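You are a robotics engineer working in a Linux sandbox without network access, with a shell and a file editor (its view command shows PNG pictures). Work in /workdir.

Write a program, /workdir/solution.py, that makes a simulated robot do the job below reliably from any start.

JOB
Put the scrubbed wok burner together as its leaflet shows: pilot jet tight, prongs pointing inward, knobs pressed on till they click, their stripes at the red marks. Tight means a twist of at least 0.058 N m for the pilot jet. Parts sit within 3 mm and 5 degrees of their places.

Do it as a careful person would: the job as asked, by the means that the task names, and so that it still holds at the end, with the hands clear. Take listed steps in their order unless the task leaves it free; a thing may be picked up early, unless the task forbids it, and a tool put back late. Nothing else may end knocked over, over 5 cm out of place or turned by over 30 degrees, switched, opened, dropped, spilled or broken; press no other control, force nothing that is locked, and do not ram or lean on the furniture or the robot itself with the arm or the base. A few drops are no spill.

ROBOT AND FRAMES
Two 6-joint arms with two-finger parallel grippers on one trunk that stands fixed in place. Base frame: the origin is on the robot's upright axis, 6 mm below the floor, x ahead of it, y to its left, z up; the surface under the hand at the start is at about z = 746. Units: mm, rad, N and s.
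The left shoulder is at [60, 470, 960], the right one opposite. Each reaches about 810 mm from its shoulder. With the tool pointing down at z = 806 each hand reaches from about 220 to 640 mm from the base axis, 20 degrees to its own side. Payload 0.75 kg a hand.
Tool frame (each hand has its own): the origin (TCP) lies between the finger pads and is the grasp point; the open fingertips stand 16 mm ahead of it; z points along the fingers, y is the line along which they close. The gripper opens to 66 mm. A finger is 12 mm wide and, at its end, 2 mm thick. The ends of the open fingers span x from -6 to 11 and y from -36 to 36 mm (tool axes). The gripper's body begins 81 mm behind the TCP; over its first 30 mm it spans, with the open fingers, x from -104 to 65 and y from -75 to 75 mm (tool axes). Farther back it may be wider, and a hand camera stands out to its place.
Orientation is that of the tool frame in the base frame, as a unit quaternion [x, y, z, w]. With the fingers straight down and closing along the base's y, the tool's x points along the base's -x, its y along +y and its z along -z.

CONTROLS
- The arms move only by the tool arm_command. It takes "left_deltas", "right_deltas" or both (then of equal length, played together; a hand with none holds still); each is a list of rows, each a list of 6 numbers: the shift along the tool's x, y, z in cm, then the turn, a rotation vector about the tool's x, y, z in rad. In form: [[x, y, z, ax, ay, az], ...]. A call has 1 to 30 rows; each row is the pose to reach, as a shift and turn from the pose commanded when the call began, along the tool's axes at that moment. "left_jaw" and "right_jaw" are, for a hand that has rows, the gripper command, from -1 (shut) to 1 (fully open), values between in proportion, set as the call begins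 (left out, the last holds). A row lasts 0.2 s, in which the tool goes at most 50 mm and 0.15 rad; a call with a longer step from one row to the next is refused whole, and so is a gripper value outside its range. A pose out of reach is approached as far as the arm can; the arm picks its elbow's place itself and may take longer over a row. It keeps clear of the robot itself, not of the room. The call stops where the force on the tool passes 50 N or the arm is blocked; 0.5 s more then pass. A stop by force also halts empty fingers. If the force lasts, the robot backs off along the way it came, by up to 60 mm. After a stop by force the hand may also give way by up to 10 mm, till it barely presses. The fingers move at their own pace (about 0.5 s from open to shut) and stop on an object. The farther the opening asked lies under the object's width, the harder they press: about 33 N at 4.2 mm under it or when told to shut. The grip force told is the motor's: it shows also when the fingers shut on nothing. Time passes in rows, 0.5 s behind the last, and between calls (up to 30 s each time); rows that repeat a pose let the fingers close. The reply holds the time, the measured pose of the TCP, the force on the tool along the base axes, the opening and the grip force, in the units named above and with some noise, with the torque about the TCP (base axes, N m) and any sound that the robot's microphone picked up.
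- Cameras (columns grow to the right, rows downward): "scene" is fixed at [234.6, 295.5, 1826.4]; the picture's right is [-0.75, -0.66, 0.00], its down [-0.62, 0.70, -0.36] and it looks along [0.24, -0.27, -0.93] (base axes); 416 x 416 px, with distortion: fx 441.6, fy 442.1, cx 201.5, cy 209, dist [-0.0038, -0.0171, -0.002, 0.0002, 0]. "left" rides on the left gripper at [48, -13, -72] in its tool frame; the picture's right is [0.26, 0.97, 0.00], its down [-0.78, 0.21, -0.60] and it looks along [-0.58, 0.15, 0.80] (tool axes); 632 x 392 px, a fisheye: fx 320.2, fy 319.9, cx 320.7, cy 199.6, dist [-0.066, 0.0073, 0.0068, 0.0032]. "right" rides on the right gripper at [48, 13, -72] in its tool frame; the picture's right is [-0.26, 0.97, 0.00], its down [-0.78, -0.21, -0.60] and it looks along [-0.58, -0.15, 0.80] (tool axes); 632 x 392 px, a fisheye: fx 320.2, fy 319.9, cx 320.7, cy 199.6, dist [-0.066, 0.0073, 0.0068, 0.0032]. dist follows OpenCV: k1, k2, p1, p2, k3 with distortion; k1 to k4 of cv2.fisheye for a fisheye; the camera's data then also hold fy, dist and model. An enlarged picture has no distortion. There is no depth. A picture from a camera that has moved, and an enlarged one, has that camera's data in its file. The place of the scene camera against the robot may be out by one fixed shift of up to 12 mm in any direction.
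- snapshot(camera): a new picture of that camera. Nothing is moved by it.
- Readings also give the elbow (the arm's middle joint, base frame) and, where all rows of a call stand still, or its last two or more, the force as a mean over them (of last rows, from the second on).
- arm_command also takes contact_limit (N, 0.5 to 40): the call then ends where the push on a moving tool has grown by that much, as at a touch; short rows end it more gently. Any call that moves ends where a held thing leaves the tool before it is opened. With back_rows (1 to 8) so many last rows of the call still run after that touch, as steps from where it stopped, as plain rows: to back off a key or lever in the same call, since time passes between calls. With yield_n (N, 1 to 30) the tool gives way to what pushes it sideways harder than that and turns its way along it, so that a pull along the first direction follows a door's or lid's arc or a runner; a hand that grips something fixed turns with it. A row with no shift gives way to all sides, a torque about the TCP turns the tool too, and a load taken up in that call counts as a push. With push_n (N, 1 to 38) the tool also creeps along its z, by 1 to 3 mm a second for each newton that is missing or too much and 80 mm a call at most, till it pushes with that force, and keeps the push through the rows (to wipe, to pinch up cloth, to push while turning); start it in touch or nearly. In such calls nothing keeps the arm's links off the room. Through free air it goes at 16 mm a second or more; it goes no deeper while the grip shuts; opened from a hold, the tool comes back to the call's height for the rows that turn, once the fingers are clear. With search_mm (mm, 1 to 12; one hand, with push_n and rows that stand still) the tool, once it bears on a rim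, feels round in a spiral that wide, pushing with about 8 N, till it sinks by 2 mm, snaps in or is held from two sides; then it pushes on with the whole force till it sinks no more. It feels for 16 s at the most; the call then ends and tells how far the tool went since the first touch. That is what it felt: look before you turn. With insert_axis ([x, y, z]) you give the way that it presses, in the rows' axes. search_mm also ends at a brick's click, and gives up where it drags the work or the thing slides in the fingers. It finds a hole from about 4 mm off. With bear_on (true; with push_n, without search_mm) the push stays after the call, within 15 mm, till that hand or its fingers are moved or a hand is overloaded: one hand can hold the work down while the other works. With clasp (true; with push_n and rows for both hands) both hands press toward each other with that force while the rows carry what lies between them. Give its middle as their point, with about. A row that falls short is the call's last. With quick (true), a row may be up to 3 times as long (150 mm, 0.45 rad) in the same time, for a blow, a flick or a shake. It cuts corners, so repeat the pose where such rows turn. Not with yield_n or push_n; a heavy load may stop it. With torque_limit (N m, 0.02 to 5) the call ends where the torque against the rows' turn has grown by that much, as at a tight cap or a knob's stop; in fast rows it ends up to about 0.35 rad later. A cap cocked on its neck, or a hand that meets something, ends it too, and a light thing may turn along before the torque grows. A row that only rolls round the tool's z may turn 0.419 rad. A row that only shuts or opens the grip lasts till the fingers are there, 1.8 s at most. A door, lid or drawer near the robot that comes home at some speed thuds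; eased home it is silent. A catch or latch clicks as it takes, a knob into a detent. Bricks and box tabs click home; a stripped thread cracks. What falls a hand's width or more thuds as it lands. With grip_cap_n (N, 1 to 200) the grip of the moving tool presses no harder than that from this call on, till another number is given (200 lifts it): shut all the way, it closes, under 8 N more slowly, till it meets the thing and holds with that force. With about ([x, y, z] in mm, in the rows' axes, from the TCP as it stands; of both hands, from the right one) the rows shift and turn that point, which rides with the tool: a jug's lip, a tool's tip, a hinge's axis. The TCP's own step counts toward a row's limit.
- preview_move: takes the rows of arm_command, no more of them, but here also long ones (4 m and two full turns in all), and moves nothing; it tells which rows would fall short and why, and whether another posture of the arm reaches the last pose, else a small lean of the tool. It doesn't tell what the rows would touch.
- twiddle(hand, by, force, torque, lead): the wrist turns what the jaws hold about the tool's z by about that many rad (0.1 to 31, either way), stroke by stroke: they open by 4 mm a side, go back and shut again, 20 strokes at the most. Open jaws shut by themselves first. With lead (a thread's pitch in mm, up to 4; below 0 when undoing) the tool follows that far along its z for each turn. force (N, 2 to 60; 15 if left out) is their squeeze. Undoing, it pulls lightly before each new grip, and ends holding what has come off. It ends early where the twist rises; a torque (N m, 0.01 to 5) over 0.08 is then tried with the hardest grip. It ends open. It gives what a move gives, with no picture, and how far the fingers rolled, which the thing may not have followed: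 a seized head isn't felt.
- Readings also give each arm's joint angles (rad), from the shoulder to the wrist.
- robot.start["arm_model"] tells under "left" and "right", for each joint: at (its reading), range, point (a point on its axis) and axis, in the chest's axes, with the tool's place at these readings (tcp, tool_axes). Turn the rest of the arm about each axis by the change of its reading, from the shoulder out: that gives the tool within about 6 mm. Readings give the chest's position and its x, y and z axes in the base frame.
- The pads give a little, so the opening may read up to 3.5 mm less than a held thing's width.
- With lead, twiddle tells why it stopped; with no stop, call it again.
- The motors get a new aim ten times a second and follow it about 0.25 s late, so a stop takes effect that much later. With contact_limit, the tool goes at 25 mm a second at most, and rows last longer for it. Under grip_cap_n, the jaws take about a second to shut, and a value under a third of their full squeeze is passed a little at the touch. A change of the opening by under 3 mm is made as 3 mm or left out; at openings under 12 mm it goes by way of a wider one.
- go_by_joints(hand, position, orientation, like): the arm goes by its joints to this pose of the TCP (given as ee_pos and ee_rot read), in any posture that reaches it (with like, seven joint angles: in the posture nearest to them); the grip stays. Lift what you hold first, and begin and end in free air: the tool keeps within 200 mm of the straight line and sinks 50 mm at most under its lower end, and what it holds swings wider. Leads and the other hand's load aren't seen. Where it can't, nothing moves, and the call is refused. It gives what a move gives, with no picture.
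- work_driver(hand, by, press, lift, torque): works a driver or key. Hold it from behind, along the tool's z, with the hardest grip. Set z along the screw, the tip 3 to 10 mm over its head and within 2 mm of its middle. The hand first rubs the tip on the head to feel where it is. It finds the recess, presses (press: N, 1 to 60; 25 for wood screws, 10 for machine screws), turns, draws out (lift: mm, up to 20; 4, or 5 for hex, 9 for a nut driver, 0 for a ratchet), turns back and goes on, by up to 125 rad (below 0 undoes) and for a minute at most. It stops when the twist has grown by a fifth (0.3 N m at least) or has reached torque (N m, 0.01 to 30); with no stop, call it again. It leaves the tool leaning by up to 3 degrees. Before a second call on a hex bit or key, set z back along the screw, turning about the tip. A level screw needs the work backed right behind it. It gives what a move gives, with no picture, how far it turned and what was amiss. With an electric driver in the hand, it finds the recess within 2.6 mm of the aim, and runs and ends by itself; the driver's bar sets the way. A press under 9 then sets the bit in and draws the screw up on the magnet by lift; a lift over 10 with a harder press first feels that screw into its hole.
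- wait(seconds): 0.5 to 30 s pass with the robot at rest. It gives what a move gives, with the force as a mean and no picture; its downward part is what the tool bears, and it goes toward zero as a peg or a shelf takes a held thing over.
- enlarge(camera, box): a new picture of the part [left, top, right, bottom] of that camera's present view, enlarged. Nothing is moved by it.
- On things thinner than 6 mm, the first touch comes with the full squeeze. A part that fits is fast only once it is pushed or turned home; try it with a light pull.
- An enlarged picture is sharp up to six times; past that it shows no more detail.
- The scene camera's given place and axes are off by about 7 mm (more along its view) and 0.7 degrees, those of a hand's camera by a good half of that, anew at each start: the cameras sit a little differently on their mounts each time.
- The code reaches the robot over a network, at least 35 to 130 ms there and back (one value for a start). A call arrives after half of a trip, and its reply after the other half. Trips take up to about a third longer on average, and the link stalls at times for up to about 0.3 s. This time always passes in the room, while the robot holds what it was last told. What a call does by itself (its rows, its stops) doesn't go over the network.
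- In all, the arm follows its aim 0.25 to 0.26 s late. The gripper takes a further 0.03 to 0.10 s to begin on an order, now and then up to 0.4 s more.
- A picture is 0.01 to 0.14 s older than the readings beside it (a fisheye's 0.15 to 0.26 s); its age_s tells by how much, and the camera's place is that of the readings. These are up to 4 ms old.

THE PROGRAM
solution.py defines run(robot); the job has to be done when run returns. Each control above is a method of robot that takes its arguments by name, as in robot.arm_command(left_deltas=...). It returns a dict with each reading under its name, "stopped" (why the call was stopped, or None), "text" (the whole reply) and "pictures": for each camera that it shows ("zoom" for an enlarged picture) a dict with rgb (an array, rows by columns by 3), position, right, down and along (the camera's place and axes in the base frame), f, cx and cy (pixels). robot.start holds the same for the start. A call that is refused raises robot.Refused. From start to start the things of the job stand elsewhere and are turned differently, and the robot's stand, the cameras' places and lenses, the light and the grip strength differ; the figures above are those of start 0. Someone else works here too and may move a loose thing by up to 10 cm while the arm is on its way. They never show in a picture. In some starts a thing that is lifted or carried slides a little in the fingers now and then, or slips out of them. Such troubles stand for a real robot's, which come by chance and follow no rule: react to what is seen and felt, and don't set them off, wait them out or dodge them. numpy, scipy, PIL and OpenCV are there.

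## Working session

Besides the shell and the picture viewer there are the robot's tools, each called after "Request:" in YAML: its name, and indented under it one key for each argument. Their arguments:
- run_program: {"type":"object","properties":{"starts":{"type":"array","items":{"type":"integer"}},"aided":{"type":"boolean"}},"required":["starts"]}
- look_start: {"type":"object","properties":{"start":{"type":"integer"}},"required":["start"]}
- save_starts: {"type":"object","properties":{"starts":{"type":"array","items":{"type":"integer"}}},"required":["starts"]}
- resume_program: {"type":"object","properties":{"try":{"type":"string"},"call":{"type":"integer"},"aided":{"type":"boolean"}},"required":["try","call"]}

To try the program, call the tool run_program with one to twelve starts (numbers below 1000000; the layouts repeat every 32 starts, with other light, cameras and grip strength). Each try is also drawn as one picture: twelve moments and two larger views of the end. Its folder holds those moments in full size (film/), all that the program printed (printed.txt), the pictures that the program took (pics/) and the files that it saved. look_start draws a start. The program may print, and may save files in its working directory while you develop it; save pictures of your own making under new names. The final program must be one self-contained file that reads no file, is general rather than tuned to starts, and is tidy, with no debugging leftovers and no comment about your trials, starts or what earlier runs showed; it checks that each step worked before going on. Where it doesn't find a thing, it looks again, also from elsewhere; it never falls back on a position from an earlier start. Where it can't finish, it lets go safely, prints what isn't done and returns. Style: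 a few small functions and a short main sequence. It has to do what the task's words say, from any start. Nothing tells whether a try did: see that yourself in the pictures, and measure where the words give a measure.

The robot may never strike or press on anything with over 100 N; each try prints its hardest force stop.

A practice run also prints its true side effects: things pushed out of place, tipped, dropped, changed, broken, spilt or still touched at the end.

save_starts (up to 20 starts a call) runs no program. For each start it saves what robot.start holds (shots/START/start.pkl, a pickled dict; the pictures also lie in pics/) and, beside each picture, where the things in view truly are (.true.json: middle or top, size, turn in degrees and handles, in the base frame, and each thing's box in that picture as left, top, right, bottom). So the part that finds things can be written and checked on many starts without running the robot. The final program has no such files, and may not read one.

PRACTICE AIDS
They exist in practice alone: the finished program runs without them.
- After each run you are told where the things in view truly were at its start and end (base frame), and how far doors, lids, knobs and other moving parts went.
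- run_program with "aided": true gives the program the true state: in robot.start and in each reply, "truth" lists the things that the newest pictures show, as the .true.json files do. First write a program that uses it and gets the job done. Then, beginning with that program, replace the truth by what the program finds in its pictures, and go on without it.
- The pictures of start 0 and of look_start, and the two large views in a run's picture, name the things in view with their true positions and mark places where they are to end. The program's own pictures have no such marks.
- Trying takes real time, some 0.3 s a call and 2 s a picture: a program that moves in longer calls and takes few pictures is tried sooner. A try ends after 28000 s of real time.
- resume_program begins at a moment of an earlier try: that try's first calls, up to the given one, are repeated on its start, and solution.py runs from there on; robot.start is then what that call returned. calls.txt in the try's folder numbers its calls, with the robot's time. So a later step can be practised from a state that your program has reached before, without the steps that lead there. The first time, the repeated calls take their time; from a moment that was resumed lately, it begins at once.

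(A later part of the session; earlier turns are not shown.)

View /workdir/tmp/m.png

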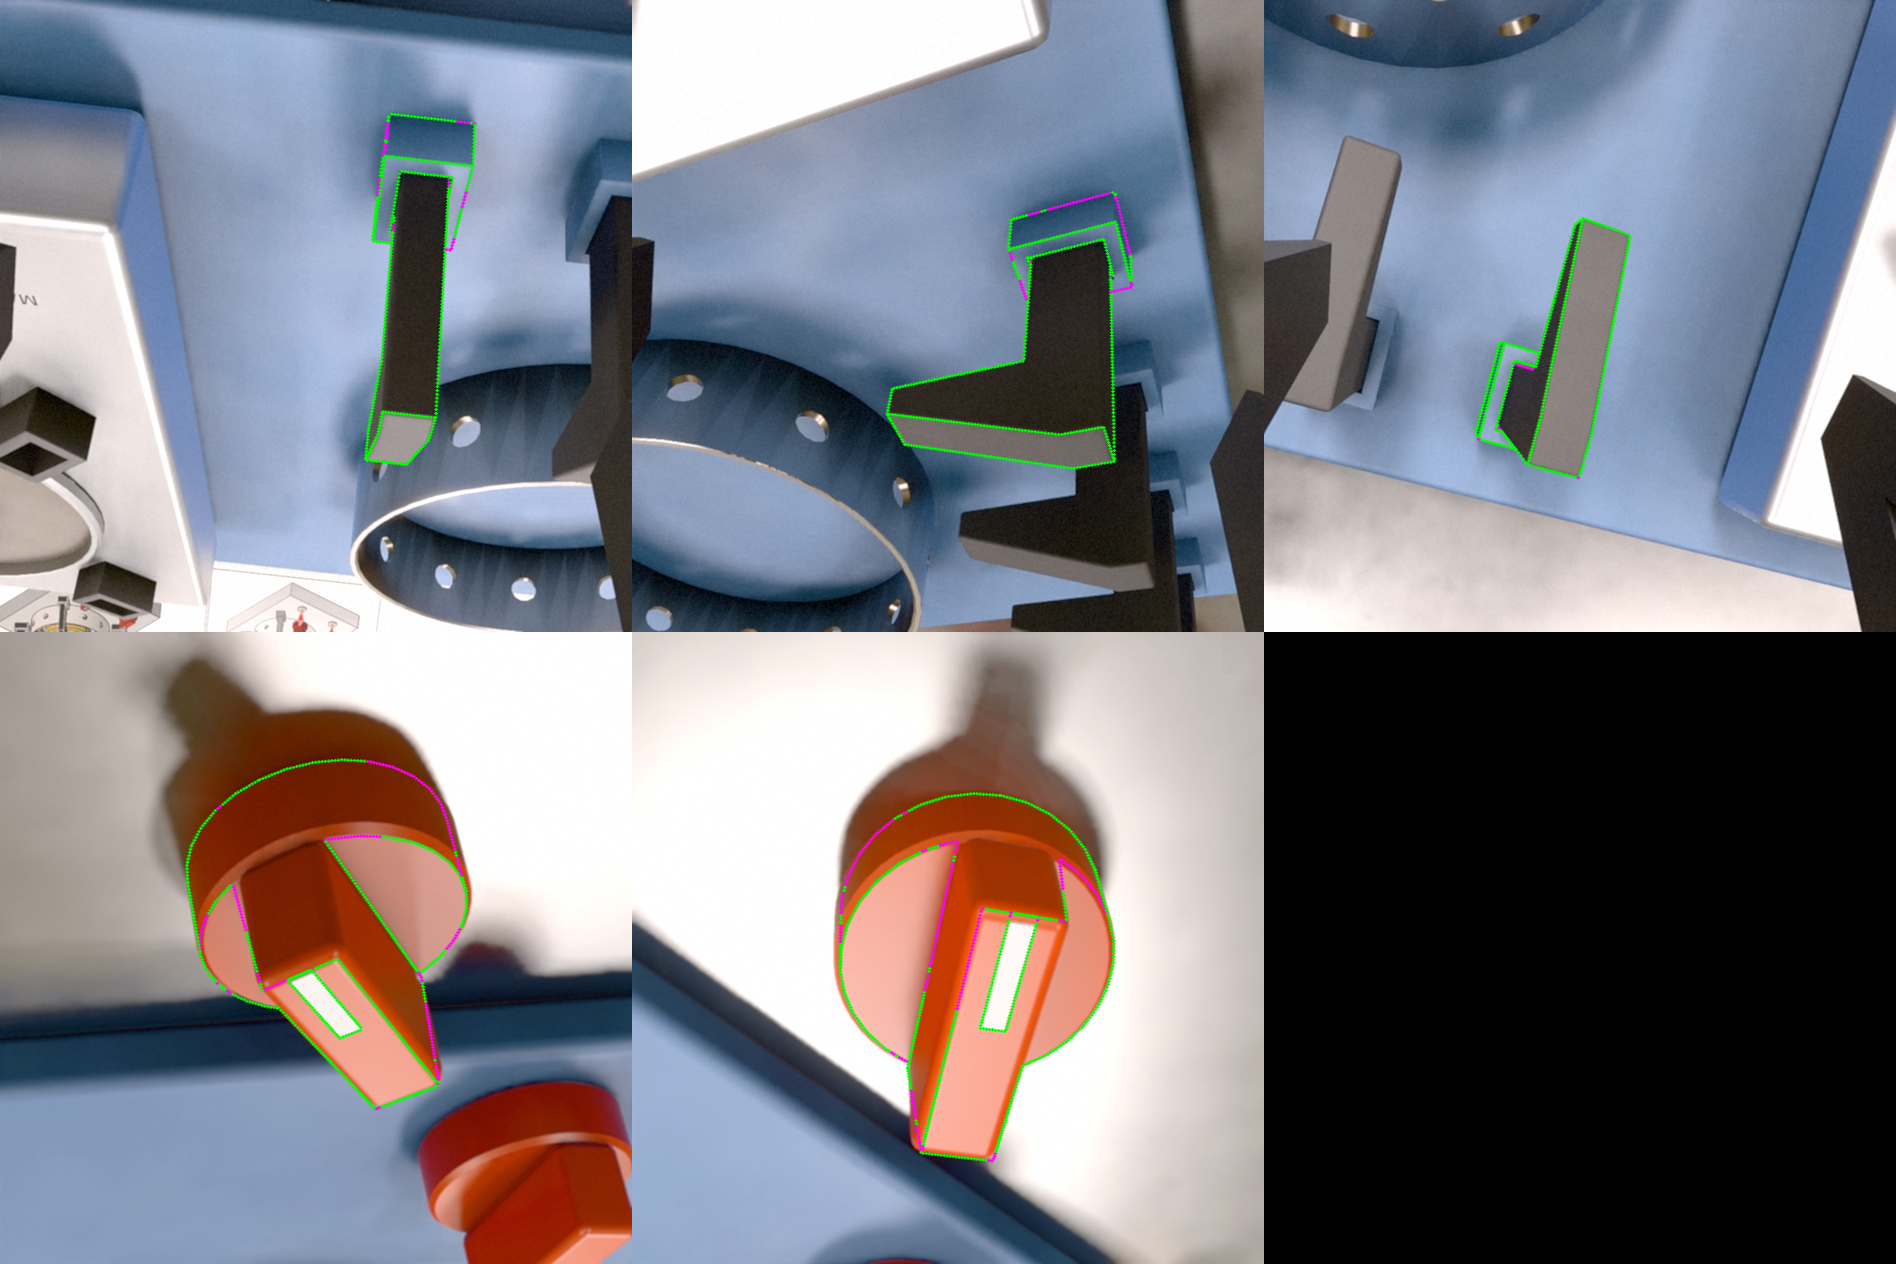

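View /workdir/tmp/m2.png

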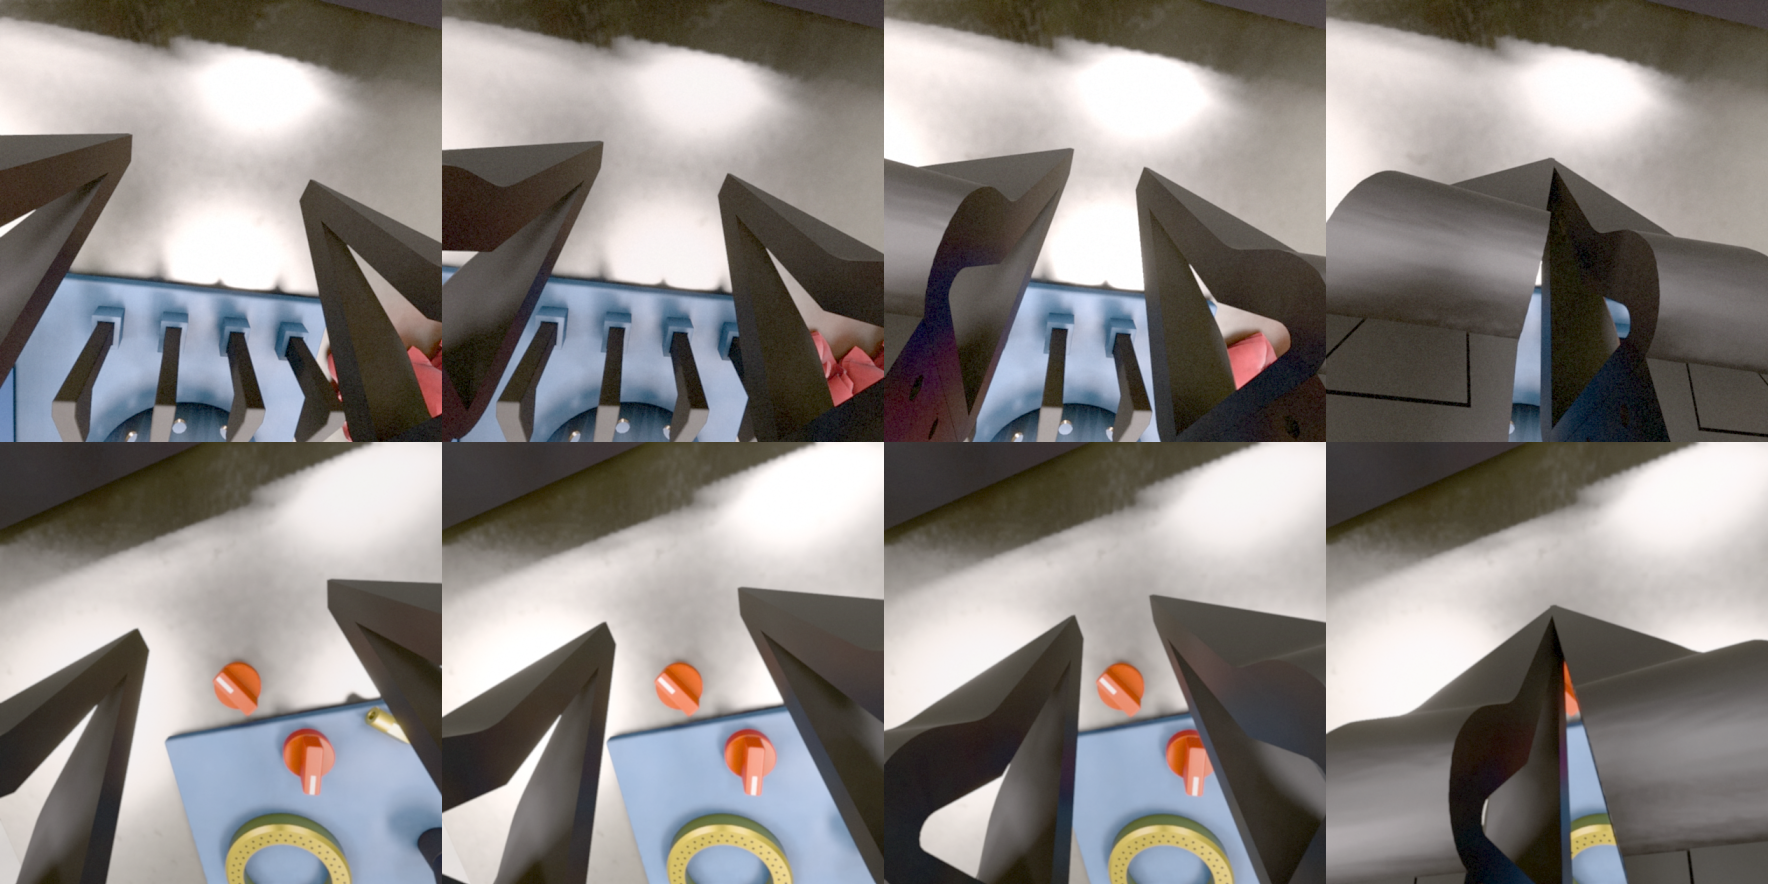

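```bash
cd /workdir; ls -la . dev tmp runs; wc -l dev/*.py
```

```text
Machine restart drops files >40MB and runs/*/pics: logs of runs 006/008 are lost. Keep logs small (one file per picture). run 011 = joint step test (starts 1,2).
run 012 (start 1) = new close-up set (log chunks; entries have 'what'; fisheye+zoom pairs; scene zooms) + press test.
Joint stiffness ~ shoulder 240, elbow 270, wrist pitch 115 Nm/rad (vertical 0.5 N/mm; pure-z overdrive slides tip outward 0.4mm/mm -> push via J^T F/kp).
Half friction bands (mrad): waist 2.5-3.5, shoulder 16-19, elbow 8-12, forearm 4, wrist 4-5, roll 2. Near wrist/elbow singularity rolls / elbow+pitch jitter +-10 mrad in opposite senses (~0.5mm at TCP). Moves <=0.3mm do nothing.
.:
total 44
drwxr-xr-x  8 agent agent 4096 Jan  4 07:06 .
drwxr-xr-x 22 root  root  4096 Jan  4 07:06 ..
drwxr-xr-x  2 agent agent 4096 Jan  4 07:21 dev
drwxr-xr-x  2 agent agent 4096 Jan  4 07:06 pics
drwxr-xr-x 13 agent agent 4096 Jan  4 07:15 runs
drwxr-xr-x 34 agent agent 4096 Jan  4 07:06 shots
-rw-r--r--  1 agent agent 4262 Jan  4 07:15 solution.py
drwxr-xr-x  3 agent agent 4096 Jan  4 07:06 start0
drwxr-xr-x  2 agent agent 4096 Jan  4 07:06 tmp

dev:
total 168
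drwxr-xr-x 2 agent agent  4096 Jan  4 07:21 .
drwxr-xr-x 8 agent agent  4096 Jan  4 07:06 ..
-rw-r--r-- 1 agent agent  2149 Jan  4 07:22 P.json
-rw-r--r-- 1 agent agent  4370 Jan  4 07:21 ba.py
-rw-r--r-- 1 agent agent   681 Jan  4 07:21 cal12.pkl
-rw-r--r-- 1 agent agent 13325 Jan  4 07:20 core.py
-rw-r--r-- 1 agent agent  1841 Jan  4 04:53 e1.py
-rw-r--r-- 1 agent agent  1833 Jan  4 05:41 e2.py
-rw-r--r-- 1 agent agent  2795 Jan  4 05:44 e3.py
-rw-r--r-- 1 agent agent  1272 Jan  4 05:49 e4.py
-rw-r--r-- 1 agent agent  1397 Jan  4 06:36 e5.py
-rw-r--r-- 1 agent agent  4304 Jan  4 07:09 e6.py
-rw-r--r-- 1 agent agent   699 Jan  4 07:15 e7.py
-rw-r--r-- 1 agent agent  5607 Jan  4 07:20 geo.py
-rw-r--r-- 1 agent agent  7579 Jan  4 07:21 hv12.pkl
-rw-r--r-- 1 agent agent  5201 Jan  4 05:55 hv6.pkl
-rw-r--r-- 1 agent agent   674 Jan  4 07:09 ld.py
-rw-r--r-- 1 agent agent  3563 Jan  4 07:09 lib0.py
-rwxr-xr-x 1 agent agent    55 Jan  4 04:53 mk.sh
-rw-r--r-- 1 agent agent  4246 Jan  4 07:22 models.py
-rw-r--r-- 1 agent agent   736 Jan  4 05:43 rect.py
-rw-r--r-- 1 agent agent  1204 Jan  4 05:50 rect2.py
-rw-r--r-- 1 agent agent  1264 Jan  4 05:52 t1.py
-rw-r--r-- 1 agent agent  1109 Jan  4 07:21 t2.py
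-rw-r--r-- 1 agent agent  1261 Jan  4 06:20 t3.py
-rw-r--r-- 1 agent agent  1178 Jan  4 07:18 t4.py
-rw-r--r-- 1 agent agent   932 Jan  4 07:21 t5.py
-rw-r--r-- 1 agent agent  1933 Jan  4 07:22 t6.py
-rw-r--r-- 1 agent agent   278 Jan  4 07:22 v1.py
-rw-r--r-- 1 agent agent   779 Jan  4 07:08 v2.py
-rw-r--r-- 1 agent agent   664 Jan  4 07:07 v3.py
-rw-r--r-- 1 agent agent  7718 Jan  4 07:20 vis.py

runs:
total 52
drwxr-xr-x 13 agent agent 4096 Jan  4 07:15 .
drwxr-xr-x  8 agent agent 4096 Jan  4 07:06 ..
drwxr-xr-x  2 agent agent 4096 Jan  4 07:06 004_start2
drwxr-xr-x  2 agent agent 4096 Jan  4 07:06 005_start2
drwxr-xr-x  2 agent agent 4096 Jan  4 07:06 006_start1
drwxr-xr-x  2 agent agent 4096 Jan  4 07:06 007_start1
drwxr-xr-x  2 agent agent 4096 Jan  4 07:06 008_start1
drwxr-xr-x  2 agent agent 4096 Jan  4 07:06 009_start1
drwxr-xr-x  2 agent agent 4096 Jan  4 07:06 010_start1
drwxr-xr-x  2 agent agent 4096 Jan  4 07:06 011_start1
drwxr-xr-x  2 agent agent 4096 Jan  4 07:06 011_start2
drwxr-xr-x  4 agent agent 4096 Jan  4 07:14 012_start1
drwxr-xr-x  4 agent agent 4096 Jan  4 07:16 013_start1

tmp:
total 8460
drwxr-xr-x 2 agent agent    4096 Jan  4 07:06 .
drwxr-xr-x 8 agent agent    4096 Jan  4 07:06 ..
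-rw-r--r-- 1 agent agent 4170315 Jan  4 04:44 all.png
-rw-r--r-- 1 agent agent 2505682 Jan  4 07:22 m.png
-rw-r--r-- 1 agent agent 1963593 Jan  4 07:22 m2.png
-rw-r--r-- 1 agent agent     536 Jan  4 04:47 mont.py
-rw-r--r-- 1 agent agent     685 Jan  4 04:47 tab.py
   74 dev/ba.py
  268 dev/core.py
   38 dev/e1.py
   36 dev/e2.py
   46 dev/e3.py
   26 dev/e4.py
   29 dev/e5.py
   69 dev/e6.py
   11 dev/e7.py
  139 dev/geo.py
   10 dev/ld.py
   67 dev/lib0.py
   52 dev/models.py
   14 dev/rect.py
   18 dev/rect2.py
   27 dev/t1.py
   14 dev/t2.py
   26 dev/t3.py
   21 dev/t4.py
   15 dev/t5.py
   24 dev/t6.py
    5 dev/v1.py
   13 dev/v2.py
   13 dev/v3.py
  129 dev/vis.py
 1184 total
```

```bash
cd /workdir/dev; cat lib0.py; cat geo.py
```

```text
import numpy as np, cv2, pickle, time
from scipy.spatial.transform import Rotation as Rot
SIDE={'left':-1,'right':1}
def rot(v): return Rot.from_rotvec(v).as_matrix()
def rz(a): return rot([0,0,a])
def ry(a): return rot([0,a,0])
def pose(p=(0,0,0),R=np.eye(3)):
    T=np.eye(4);T[:3,:3]=R;T[:3,3]=p;return T
inv=np.linalg.inv
def tool(az,tilt,roll=0): return rz(np.radians(az))@ry(np.pi-np.radians(tilt))@rz(np.radians(roll))
L1,L2,L3,OFF=305.94,300.,199.8,0.1974
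def fk(n,q):
    s=SIDE[n];Y=rz(s*q[0]);p=np.array([60,-470*s,960.])+Y@ry(q[1]+OFF)@[0,0,L1]
    F=Y@ry(q[1]+q[2]);p=p+F@[0,0,L2];R=F@rz(s*q[3])@ry(q[4])@rz(s*q[5])
    return pose(p+R@[0,0,L3],R)
def ik(n,T):
    s=SIDE[n];w=T[:3,3]-L3*T[:3,2]-[60,-470*s,960.];d=np.linalg.norm(w)
    if d>L1+L2-3: return None
    yaw=np.arctan2(w[1],w[0]);e=np.arccos((d*d-L1*L1-L2*L2)/(2*L1*L2))
    a=np.arctan2(np.hypot(w[0],w[1]),w[2])-np.arctan2(L2*np.sin(e),L1+L2*np.cos(e))
    M=(rz(yaw)@ry(a+e)).T@T[:3,:3]
    return np.array([s*yaw,a-OFF,e+OFF,s*np.arctan2(M[1,2],M[0,2]),np.arccos(M[2,2]),s*np.arctan2(M[2,1],-M[2,0])])
def ok(n,T):
    q=ik(n,T)
    return q is not None and abs(q[3])<3 and .15<q[4]<2.15 and abs(q[5])<3.0 and q[1]<1.2
LOG=[]
class Arm:
    def __init__(s,robot,name):
        s.r=robot;s.n=name;s.last=robot.start;s.cmd=s.read()
    def read(s):
        return pose(s.last[s.n+'_ee_pos'],Rot.from_quat(s.last[s.n+'_ee_rot']).as_matrix())
    def log(s,tag):
        LOG.append(dict(tag=tag,hand=s.n,cmd=s.cmd.copy(),**{k:v for k,v in s.last.items() if k!='pictures'}))
    def rep(s,tag):
        E=s.read();s.log(tag)
        print(tag,s.n,np.round(s.cmd[:3,3],1),'err',np.round(E[:3,3]-s.cmd[:3,3],1),np.round(np.degrees(Rot.from_matrix(E[:3,:3]@s.cmd[:3,:3].T).as_rotvec()),2),'F',s.last[s.n+'_wrist_force'],'op',s.last[s.n+'_opening'],s.last['stopped'] or '')
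    def go(s,T,step=30,hold=0,jaw=None,quiet=False,**kw):
        D=inv(s.cmd)@T;d=D[:3,3];w=Rot.from_matrix(D[:3,:3]).as_rotvec()
        n=int(max(1,np.ceil(np.linalg.norm(d)/step),np.ceil(np.linalg.norm(w)/.12)))
        rows=[list(d*k/n/10)+list(w*k/n) for k in list(range(1,n+1))+[n]*hold]
        if jaw is not None: kw[s.n+'_jaw']=jaw
        s.last=s.r.arm_command(**{s.n+'_deltas':rows},**kw)
        s.cmd=T.copy()
        s.log('go') if quiet else s.rep('go')
    def jump(s,T,quiet=False):
        q=ik(s.n,T)
        s.last=s.r.go_by_joints(hand=s.n,position=list(T[:3,3]),orientation=list(Rot.from_matrix(T[:3,:3]).as_quat()),like=list(np.insert(q,2,0)))
        s.cmd=T.copy()
        s.log('jump') if quiet else s.rep('jump')
    def joint(s,T):
        a,b=ik(s.n,s.cmd),ik(s.n,T);n=int(np.abs(b-a).sum()/.1)+1
        Ts=[fk(s.n,a+(b-a)*k/n) for k in range(1,n+1)]
        for i in range(0,n,30):
            Ds=[inv(s.cmd)@X for X in Ts[i:i+30]]
            s.last=s.r.arm_command(**{s.n+'_deltas':[list(D[:3,3]/10)+list(Rot.from_matrix(D[:3,:3]).as_rotvec()) for D in Ds]});s.cmd=Ts[i:i+30][-1]
        s.log('joint')
    def shot(s,box=None,cam=None):
        cam=cam or s.n
        r=s.r.enlarge(camera=cam,box=[int(b) for b in box]) if box is not None else s.r.snapshot(camera=cam)
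        p=list(r['pictures'].values())[0]
        LOG.append(dict(tag='shot',hand=s.n,cam=cam,pic=p,cmd=s.cmd.copy(),**{k:v for k,v in s.last.items() if k!='pictures'}))
        return p
def save():
    for i in range(0,len(LOG),25): pickle.dump(LOG[i:i+25],open(f'log{i:05d}.pkl','wb'))
def camtool(n):
    s=SIDE[n]
    return pose([48,13*s,-72],np.array([[-.26*s,.97,0],[-.78,-.21*s,-.6],[-.58,-.15*s,.8]]).T)
"""Assembles the wok burner: every part is found, gripped and seated by fitting its shape to the cameras' pictures."""
import itertools

import cv2
import numpy as np
from numpy.linalg import inv, norm
from scipy.spatial import cKDTree
from scipy.spatial.transform import Rotation

# ---------------------------------------------------------------- poses (4 x 4, mm)

DEG = np.pi / 180


def shift(x=0.0, y=0.0, z=0.0):
    T = np.eye(4)
    T[:3, 3] = x, y, z
    return T


def motion(twist):
    """The pose for three shifts and a rotation vector."""
    T = shift(*twist[:3])
    T[:3, :3] = Rotation.from_rotvec(twist[3:]).as_matrix()
    return T


def twist_of(T):
    return np.r_[T[:3, 3], Rotation.from_matrix(T[:3, :3]).as_rotvec()]


def turn(axis, angle):
    T, c, s = np.eye(4), np.cos(angle), np.sin(angle)
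    i, j = {"x": (1, 2), "y": (2, 0), "z": (0, 1)}[axis]
    T[i, i], T[i, j], T[j, i], T[j, j] = c, -s, s, c
    return T


def apply(T, points):
    return np.asarray(points, float) @ T[:3, :3].T + T[:3, 3]


def unit(v):
    return v / np.maximum(norm(v, axis=-1, keepdims=True), 1e-9)


def about(point, T):
    """The motion T, done about a point."""
    return shift(*point) @ T @ shift(*-np.asarray(point, float))


# ---------------------------------------------------------------- shapes

# How each material looks: brightness, yellowness, redness.
IRON, BRASS, STEEL, BOWL = (.25, 0, 0), (.6, .7, .1), (.7, 0, 0), (.36, .08, .03)
RED, WHITE, BLUE, BENCH, MIRROR = (.4, .3, .7), (.8, 0, 0), (.42, -.4, -.15), (.6, 0, 0), (.4, -.2, -.07)


def lathe(profile, sides=48):
    """Rings of a body of revolution; the profile (radius, height) runs outward along its foot first."""
    a = np.arange(sides) * 2 * np.pi / sides
    return np.array([np.c_[r * np.cos(a), r * np.sin(a), np.full(sides, z)] for r, z in profile])


def boxes(*levels):
    """Rings of a stack of rectangles (x0, x1, y0, y1, z)."""
    return np.array([[(x0, y0, z), (x1, y0, z), (x1, y1, z), (x0, y1, z)] for x0, x1, y0, y1, z in levels], float)


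def capped(rings, centre=None):
    """Closes both ends of a stack of rings."""
    ends = [np.tile(r.mean(0) if centre is None else [*centre, r[0, 2]], (len(r), 1)) for r in (rings[0], rings[-1])]
    return np.array([ends[0], *rings, ends[1]])


def block(x0, x1, y0, y1, z0, z1):
    return capped(boxes((x0, x1, y0, y1, z0), (x0, x1, y0, y1, z1)))


class Shape:
    """A surface of quads, made of pieces (rings, look), with its edges and a cloud of points on it."""

    def __init__(self, *pieces):
        quads, looks, edges, sides = [], [], [], []
        for rings, look in pieces:
            ahead = np.roll(rings, -1, 1)
            q = np.stack([rings[:-1], ahead[:-1], ahead[1:], rings[1:]], 2)
            n = unit(np.cross(q[:, :, 2] - q[:, :, 0], q[:, :, 3] - q[:, :, 1]))
            none = np.zeros_like(n[:1])
            edges += [np.stack([rings, ahead], 2), np.stack([rings[:-1], rings[1:]], 2)]
            sides += [np.stack([np.r_[none, n], np.r_[n, none]], 2), np.stack([np.roll(n, 1, 1), n], 2)]
            quads.append(q.reshape(-1, 4, 3))
            looks.append(np.tile(look, (len(quads[-1]), 1)))
        self.quads, self.looks = np.concatenate(quads), np.concatenate(looks)
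        self.normals = unit(np.cross(self.quads[:, 2] - self.quads[:, 0], self.quads[:, 3] - self.quads[:, 1]))
        self.edges = np.concatenate([e.reshape(-1, 2, 3) for e in edges])
        self.sides = np.concatenate([s.reshape(-1, 2, 3) for s in sides])
        self.sharp = (self.sides[:, 0] * self.sides[:, 1]).sum(1) < .9
        corners = self.quads.reshape(-1, 3)
        self.middle = (corners.min(0) + corners.max(0)) / 2
        self.radius = norm(corners - self.middle, axis=1).max()

    def cloud(self, spacing):
        points = []
        for a, b, c, d in self.quads:
            s = np.linspace(0, 1, int(max(norm(b - a), norm(c - d)) / spacing) + 2)[:, None, None]
            t = np.linspace(0, 1, int(max(norm(d - a), norm(c - b)) / spacing) + 2)[None, :, None]
            points.append(((a + s * (b - a)) * (1 - t) + (d + s * (c - d)) * t).reshape(-1, 3))
        points = np.concatenate(points)
        return points[np.unique(np.round(points / (.8 * spacing)), axis=0, return_index=True)[1]]


def cast(eye, rays, things):
    """Distance and shaded look of what each ray meets among the things (shape, pose)."""
    depth, look = np.full(len(rays), np.inf), np.full((len(rays), 3), np.nan)
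    for shape, T in things:
        origin, d = apply(inv(T), eye), rays @ T[:3, :3]
        to = shape.middle - origin
        near = np.flatnonzero((d @ to > np.sqrt(max(to @ to - shape.radius ** 2, 0))) | (norm(to) < shape.radius))
        height = ((shape.quads[:, 0] - origin) * shape.normals).sum(1)
        front = np.flatnonzero(height < -1e-6)
        if not len(near) or not len(front):
            continue
        q, d32 = shape.quads[front] - origin, d[near].astype("f4")
        walls = np.cross(np.roll(q, -1, 1), q).astype("f4")
        inside = d32 @ walls[:, 0].T >= 0
        for k in (1, 2, 3):
            inside &= d32 @ walls[:, k].T >= 0
        ray, face = np.nonzero(inside)
        ray, face = near[ray], front[face]
        t = height[face] / np.minimum((d[ray] * shape.normals[face]).sum(1), -1e-9)
        order = np.argsort(-t)
        order = order[t[order] < depth[ray[order]]]
        ray, face = ray[order], face[order]
        depth[ray], look[ray] = t[order], shape.looks[face]
        look[ray, 0] *= .35 + .65 * np.clip(1.4 * shape.normals[face] @ T[2, :3], 0, 1)
    return depth, look
```

```bash
cd /workdir/dev; cat vis.py; cat models.py
```

```text
# ---------------------------------------------------------------- pictures and fitting

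class Picture:
    """A camera's picture, as brightness, yellowness and redness, with its lens and its pose."""

    def __init__(self, data, pose=None):
        self.given = shift(*data["position"])
        self.given[:3, :3] = Rotation.from_matrix(np.c_[data["right"], data["down"], data["along"]]).as_matrix()
        self.pose = self.given if pose is None else pose
        self.focus = np.array([data["f"], data.get("fy", data["f"])])
        self.centre = np.array([data["cx"], data["cy"]]) - .5
        self.fisheye = data["dist"] if data.get("model") == "fisheye" else None
        self.rgb = data["rgb"]
        r, g, b = cv2.split(cv2.GaussianBlur(self.rgb.astype("f4") / 255, (0, 0), .8))
        gain = 1 / (cv2.GaussianBlur((r + g + b) / 3, (0, 0), 8) + .3)
        self.look = cv2.merge([.2 * (r + g + b), np.minimum(r, g) - b + .3 * (r - b), r - g]) * gain[..., None]
        self.size = np.array(self.rgb.shape[1::-1])

    def project(self, points):
        p = apply(inv(self.pose), points)
        if self.fisheye is None:
            return self.centre + self.focus * p[..., :2] / np.maximum(p[..., 2:], 1e-3)
        r = norm(p[..., :2], axis=-1, keepdims=True) + 1e-9
        a = np.minimum(np.arctan2(r, p[..., 2:]), 1.3)
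        return self.centre + self.focus * p[..., :2] / r * a * np.polyval([*self.fisheye[::-1], 1], a * a)

    def holds(self, pixels, margin=3):
        inside = ((pixels > margin) & (pixels < self.size - 1 - margin)).all(-1)
        return inside if self.fisheye is None else inside & (norm(pixels - self.centre, axis=-1) < 305)

    def at(self, pixels):
        flat = pixels.reshape(len(pixels), -1, 2).astype("f4")
        return cv2.remap(self.look, flat, None, cv2.INTER_LINEAR, borderMode=cv2.BORDER_REPLICATE).reshape(*pixels.shape[:-1], 3)


class Outline:
    """Points on the edges that some things should show in a picture, and the change of look across each."""

    def __init__(self, picture, things, others=(), masks=(), count=500):
        self.picture, eye = picture, picture.pose[:3, 3]
        ends = []
        for shape, T in things:
            facing = (shape.sides * (apply(inv(T), eye) - shape.edges[:, :1])).sum(2) > 0
            shown = np.where(shape.sharp, facing.any(1), facing[:, 0] != facing[:, 1])
            ends.append(apply(T, shape.edges[shown]))
        ends = np.concatenate(ends)
        a, b = ends[:, 0], ends[:, 1]
        length = norm(unit(b - eye) - unit(a - eye), axis=1) * picture.focus[0]
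        length *= picture.holds(picture.project((a + b) / 2)) | (length > 40)
        marks = np.arange(1.5, length.sum(), max(3, length.sum() / (2 * count)))
        k = np.searchsorted(np.cumsum(length), marks)
        along = (np.cumsum(length)[k] - marks) / length[k]
        points, tangent = b[k] + along[:, None] * (a - b)[k], unit(b - a)[k]
        keep = picture.holds(picture.project(points))
        points, tangent = points[keep], tangent[keep]
        rays, distance = unit(points - eye), norm(points - eye, axis=1)
        across = unit(np.cross(rays, tangent)) / picture.focus[0]
        fan = np.concatenate([rays, rays - 1.6 * across, rays + 1.6 * across])
        depth, look = cast(eye, fan, [*things, *others])
        depth, look = depth.reshape(3, -1), look.reshape(3, -1, 3)
        step = look[2] - look[1]
        keep = (depth[0] > distance - .5) & (depth[1:].max(0) > distance - 6) & ~(norm(step, axis=1) < .06)
        keep &= cast(eye, rays, masks)[0] > distance - 4
        self.points, self.step = points[keep], step[keep]
        self.normal = unit(picture.project(self.points + (across * distance[:, None])[keep]) - picture.project(self.points))
        self.weight = np.clip(np.nan_to_num(norm(self.step, axis=1), nan=.2) / .3, .3, 1)

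    def response(self, pixels):
        """How well the picture changes as expected at these pixels (points x places x 2), from 0 to 1."""
        n = self.normal[:, None]
        change = self.picture.at(pixels + n) - self.picture.at(pixels - n)
        signed, size = (change * unit(np.nan_to_num(self.step))[:, None]).sum(2), norm(change, axis=2)
        return np.where(np.isnan(self.step[:, :1]), .7 * size, np.maximum(signed, 0) + .15 * size)

    def peaks(self, points, reach):
        """Offsets along the normals and strengths of the four best edges near each point."""
        s = np.arange(-reach - 1, reach + 1.1, .5 if reach < 8 else 1)
        start = self.picture.project(points)
        line = start[:, None] + s[None, :, None] * self.normal[:, None]
        side = self.normal[:, None, ::-1] * [1.2, -1.2]
        r = (self.response(line - side) + self.response(line) + self.response(line + side)) / 3
        a, b, c = r[:, :-2], r[:, 1:-1], r[:, 2:]
        strength = np.where((b > a) & (b >= c), b, 0)
        place = s[1:-1] + (s[1] - s[0]) * np.clip((c - a) / (2 * np.maximum(2 * b - a - c, 1e-9)), -.5, .5)
        best = np.argsort(-strength, 1)[:, :4]
        strength = np.take_along_axis(strength, best, 1) / (.06 * self.weight[:, None])
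        return (start * self.normal).sum(1)[:, None] + np.take_along_axis(place, best, 1), strength ** 2 / (1 + strength ** 2)

    def slide(self, reach, stride=1):
        """The shift in the picture, within reach, at which the outline fits best, and its score."""
        g = np.arange(-reach, reach + 1, stride)
        shifts = np.stack(np.meshgrid(g, g), 2).reshape(-1, 2)
        r = self.response(self.picture.project(self.points)[:, None] + shifts) / (.06 * self.weight[:, None])
        score = self.weight @ (r * r / (1 + r * r)) / (self.weight.sum() + 3)
        return shifts[score.argmax()], score.max()


def fit(pictures, things, others=(), masks=(), pivot=None, sigma=(10, .1), reaches=(12, 5, 3), count=500):
    """The rigid motion of the things that makes their edges meet those in the pictures, its score and covariance.

    sigma gives the spread expected of the shift and of the turn about the pivot, as two or six numbers."""
    pivot = apply(things[0][1], things[0][0].middle) if pivot is None else pivot
    prior = np.diag(np.repeat(sigma, 6 // len(sigma)) ** -2.)
    x, score, info = np.zeros(6), 0., prior
    for reach in reaches:
        M = about(pivot, motion(x))
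        outlines = [Outline(p, [(s, M @ T) for s, T in things], others, masks, count) for p in pictures]
        outlines = [(o, apply(inv(M), o.points), *o.peaks(o.points, reach)) for o in outlines if len(o.points) > 5]
        if not outlines:
            return M, 0., inv(prior)
        for width in np.geomspace(reach / 2, max(reach / 6, .7), 5):
            M, info, pull, met, due = about(pivot, motion(x)), prior.copy(), -prior @ x, 0, 3
            for o, points, places, strength in outlines:
                p = apply(M, points)
                now = o.picture.project(p)
                slope = np.stack([((o.picture.project(p + .01 * e) - now) * o.normal).sum(1) * 100 for e in np.eye(3)], 1)
                J = np.c_[slope, np.cross(p - pivot - x[:3], slope)]
                gap = places - (now * o.normal).sum(1)[:, None]
                w = strength * np.exp(-gap ** 2 / (2 * width ** 2))
                w *= (o.weight / (w.sum(1) + .15) / (4 * width ** 2))[:, None]
                info += J.T @ (J * w.sum(1)[:, None])
                pull += J.T @ (w * gap).sum(1)
                met += o.weight @ (strength * np.exp(-gap ** 2 / 4.5)).max(1)
                due += o.weight.sum()
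            step = np.linalg.solve(info, pull)
            x, score = np.r_[x[:3] + step[:3], twist_of(motion(step) @ motion(x))[3:]], met / due
    return about(pivot, motion(x)), score, inv(info)


from core import *
P0=dict(
 body=dict(H=34,x0=-160,x1=110,w=110,fz=2,r0=74,r1=78,rz=8,c0=28,c1=32,cz=9,mr=9,mz=29,mc=2,mh=4,sx=-65,sf=6.5,sfz=4,sr=3,sz=16,sc=.9,kx=-132,ky=50,kr=11.5,kz=4,ksr=3,ksz=17,kc=.9,R=104,a=15,b=11,ai=11,bi=6.7,oz=20,tx0=-111,tx1=-104,tw=4),
 inner=dict(r=16,z1=22,z2=36,R=21,H=40,ri=13,c=1),
 crown=dict(rs=12,z1=8,R=21,z2=18,H=23,r3=17,z3=20.8,r4=9,z4=22.5),
 ring=dict(ri=32,R=53,z1=22.5,z2=25,rl=36.5,z3=31.5,H=33,ci=1.5,co=.5),
 flame=dict(ri=37,R=53,z1=12,r2=50.5,H=16,ci=1.5,co=.5),
 guard=dict(ri=77.8,R=81,H=46,ci=1.5,rb=78,Rb=81,zb=45.5),
 jet=dict(R=7.5,z1=12,h=7.4,z2=28,z3=34,h2=4,rn=3.5,z4=39,rt=2.6,H=40,rb=3.3),
 knob=dict(R=18,z1=12,fa=19,fb=6,H=30,ta=18,tb=4.9,s0=2.7,s1=18,sw=1.6,fz=12),
 prong=dict(a=10,t=6,z1=54,x2=45,z2=60,z3=68,x4=2,H=82,ha=14,hb=10,hi=11,hj=7,hz=14),
)
def body(fz,r0,r1,r2,rz1,rz,c0,c1,c2,cz1,cz,mr,mz,mz1,mr2,mh,sx,sf,sfz,sr,sz,sz1,sr2,kx,ky,kr,kz,ksr,ksz,ksz1,ksr2,R,a,b,ai,bi,oz,tx0,tx1,tw,deck=0):
    p=[(lathe([(r0,fz),(0,fz)]),BOWL),(lathe([(r1,-3),(r1,rz1),(r2,rz),(r0,rz),(r0,fz)]),STEEL),
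       (lathe([(c1,fz),(c1,cz1),(c2,cz),(c0,cz),(c0,fz)],32),IRON),(lathe([(mr,fz),(mr,mz1),(mr2,mz),(mh,mz)],24),BRASS),(lathe([(mh,mz),(0,mz)],24),IRON),
       (lathe([(sf,fz),(sf,sfz),(sr,sfz),(sr,sz1),(sr2,sz),(0,sz)],16)+[sx,0,0],BRASS)]
    if deck: p.append((block(-158,107.5,-108,108,-45,0),STEEL))
    for s in (-1,1):
        p.append((lathe([(kr,-3),(kr,kz),(ksr,kz),(ksr,ksz1),(ksr2,ksz),(0,ksz)],24)+[kx,s*ky,0],BRASS))
        t=np.array([(tx0,0,.05),(tx1,-tw,.05),(tx1,tw,.05)])+[0,s*ky,0]
        p.append((capped(t[None])[1:],RED))
    for k in range(4):
        p.append((apply(turn('z',(k+.5)*np.pi/2)@shift(R),boxes((-a,a,-b,b,-3),(-a,a,-b,b,oz),(-ai,ai,-bi,bi,oz),(-ai,ai,-bi,bi,-3))),IRON))
    return Shape(*p)
DECK=Shape((block(-158,107.5,-108,108,-45,0),STEEL))
def inner(r,z1,z2,R,H,ri,c): return Shape((lathe([(9.5,0),(r,0),(r,z1),(R,z2),(R,H),(ri+c,H),(ri,H-c),(ri,20),(9.5,20),(9.5,0)],32),IRON))
def crown(rs,z1,R,z2,H,r3,z3,r4,z4): return Shape((lathe([(0,0),(rs,0),(rs,z1),(R,z1),(R,z2),(r3,z3),(r4,z4),(0,H)],32),BRASS))
def ring(ri,R,z1,z2,rl,z3,H,ci,co): return Shape((lathe([(ri+ci,0),(R-co,0),(R,co),(R,z1),(R-2,z1+2),(rl,z2),(rl,z3),(rl-1.5,H),(ri,H),(ri,ci),(ri+ci,0)]),IRON))
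def flame(ri,R,z1,r2,H,ci,co): return Shape((lathe([(ri+ci,0),(R-co,0),(R,co),(R,z1),(r2,H),(ri,H),(ri,ci),(ri+ci,0)]),BRASS))
def guard(ri,R,H,ci,rb,Rb,zb): return Shape((lathe([(ri,H),(rb,ci),(rb+1.5,0),(Rb,0),(R,H)],64),MIRROR),(lathe([(R,H),(ri,H)],64),WHITE))
def jet(R,z1,h,z2,z3,h2,rn,z4,rt,H,rb):
    return Shape((lathe([(0,0),(rb,0)],16),IRON),(lathe([(rb,0),(R,0),(R,z1),(0,z1)],24),BRASS),(lathe([(h,z1),(h,z2),(h2,z3),(0,z3)],6),BRASS),(lathe([(rn,z3),(rn,z4),(rt,H),(0,H)],16),BRASS))
def knob(R,z1,fa,fb,H,ta,tb,s0,s1,sw,fz):
    return Shape((lathe([(0,0),(R,0),(R,z1),(0,z1)],32),RED),(capped(boxes((-fa,fa,-fb,fb,z1),(-ta,ta,-tb,tb,H))),RED),(capped(boxes((s0,s1,-sw,sw,H+.05)))[1:],WHITE))
def prong(a,t,z1,x2,z2,z3,x4,H,ha,hb,hi,hj,hz):
    o=np.array([(-a,0),(a,0),(a,z1),(x2,z2),(x2,z3),(x4,H),(-a,H)])
    return Shape((apply(turn('x',np.pi/2),capped(np.array([np.c_[o,np.full(len(o),s)] for s in(-t,t)]),(0,65))),IRON),(boxes((-ha,ha,-hb,hb,0),(-ha,ha,-hb,hb,hz),(-hi,hi,-hj,hj,hz),(-hi,hi,-hj,hj,0)),BLUE))
def bench(H=34):
    return Shape((block(-170+25*-1+0,170-25,-370,370,-H-12,-H),BLUE),(block(-500,400,-700,700,-H-40,-H-12),BENCH))
def finger(op,g=0):
    lv=[(-21,21,6.5,27,-70),(-27,32,5,27,-45),(-22,24,3.8,20,-27),(-13,15,2,11,-7),(-1,6,0,2,16)]
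    r=capped(boxes(*[(x0-g,x1+g,op/2+y0-g,op/2+y1+g,z+(g if z>0 else 0)) for x0,x1,y0,y1,z in lv]))
    return Shape((r,IRON),((r*[1,-1,1])[:,::-1],IRON))
def draw(pic,outl,scale=1,gamma=.7):
    I=(255*(pic.rgb/255.)**gamma).astype('u1')
    if scale!=1: I=cv2.resize(I,None,fx=scale,fy=scale,interpolation=cv2.INTER_CUBIC)
    for o in outl:
        if not len(o.points): continue
        pl,st=o.peaks(o.points,3);now=pic.project(o.points)
        good=(st*np.exp(-(pl-(now*o.normal).sum(1)[:,None])**2/4.5)).max(1)
        for p,g in zip(now,good): cv2.circle(I,tuple(int(v) for v in ((p+.5)*scale-.5)*16),16,(0,255,0) if g>.4 else (255,0,255),-1,cv2.LINE_AA,4)
    return I
```

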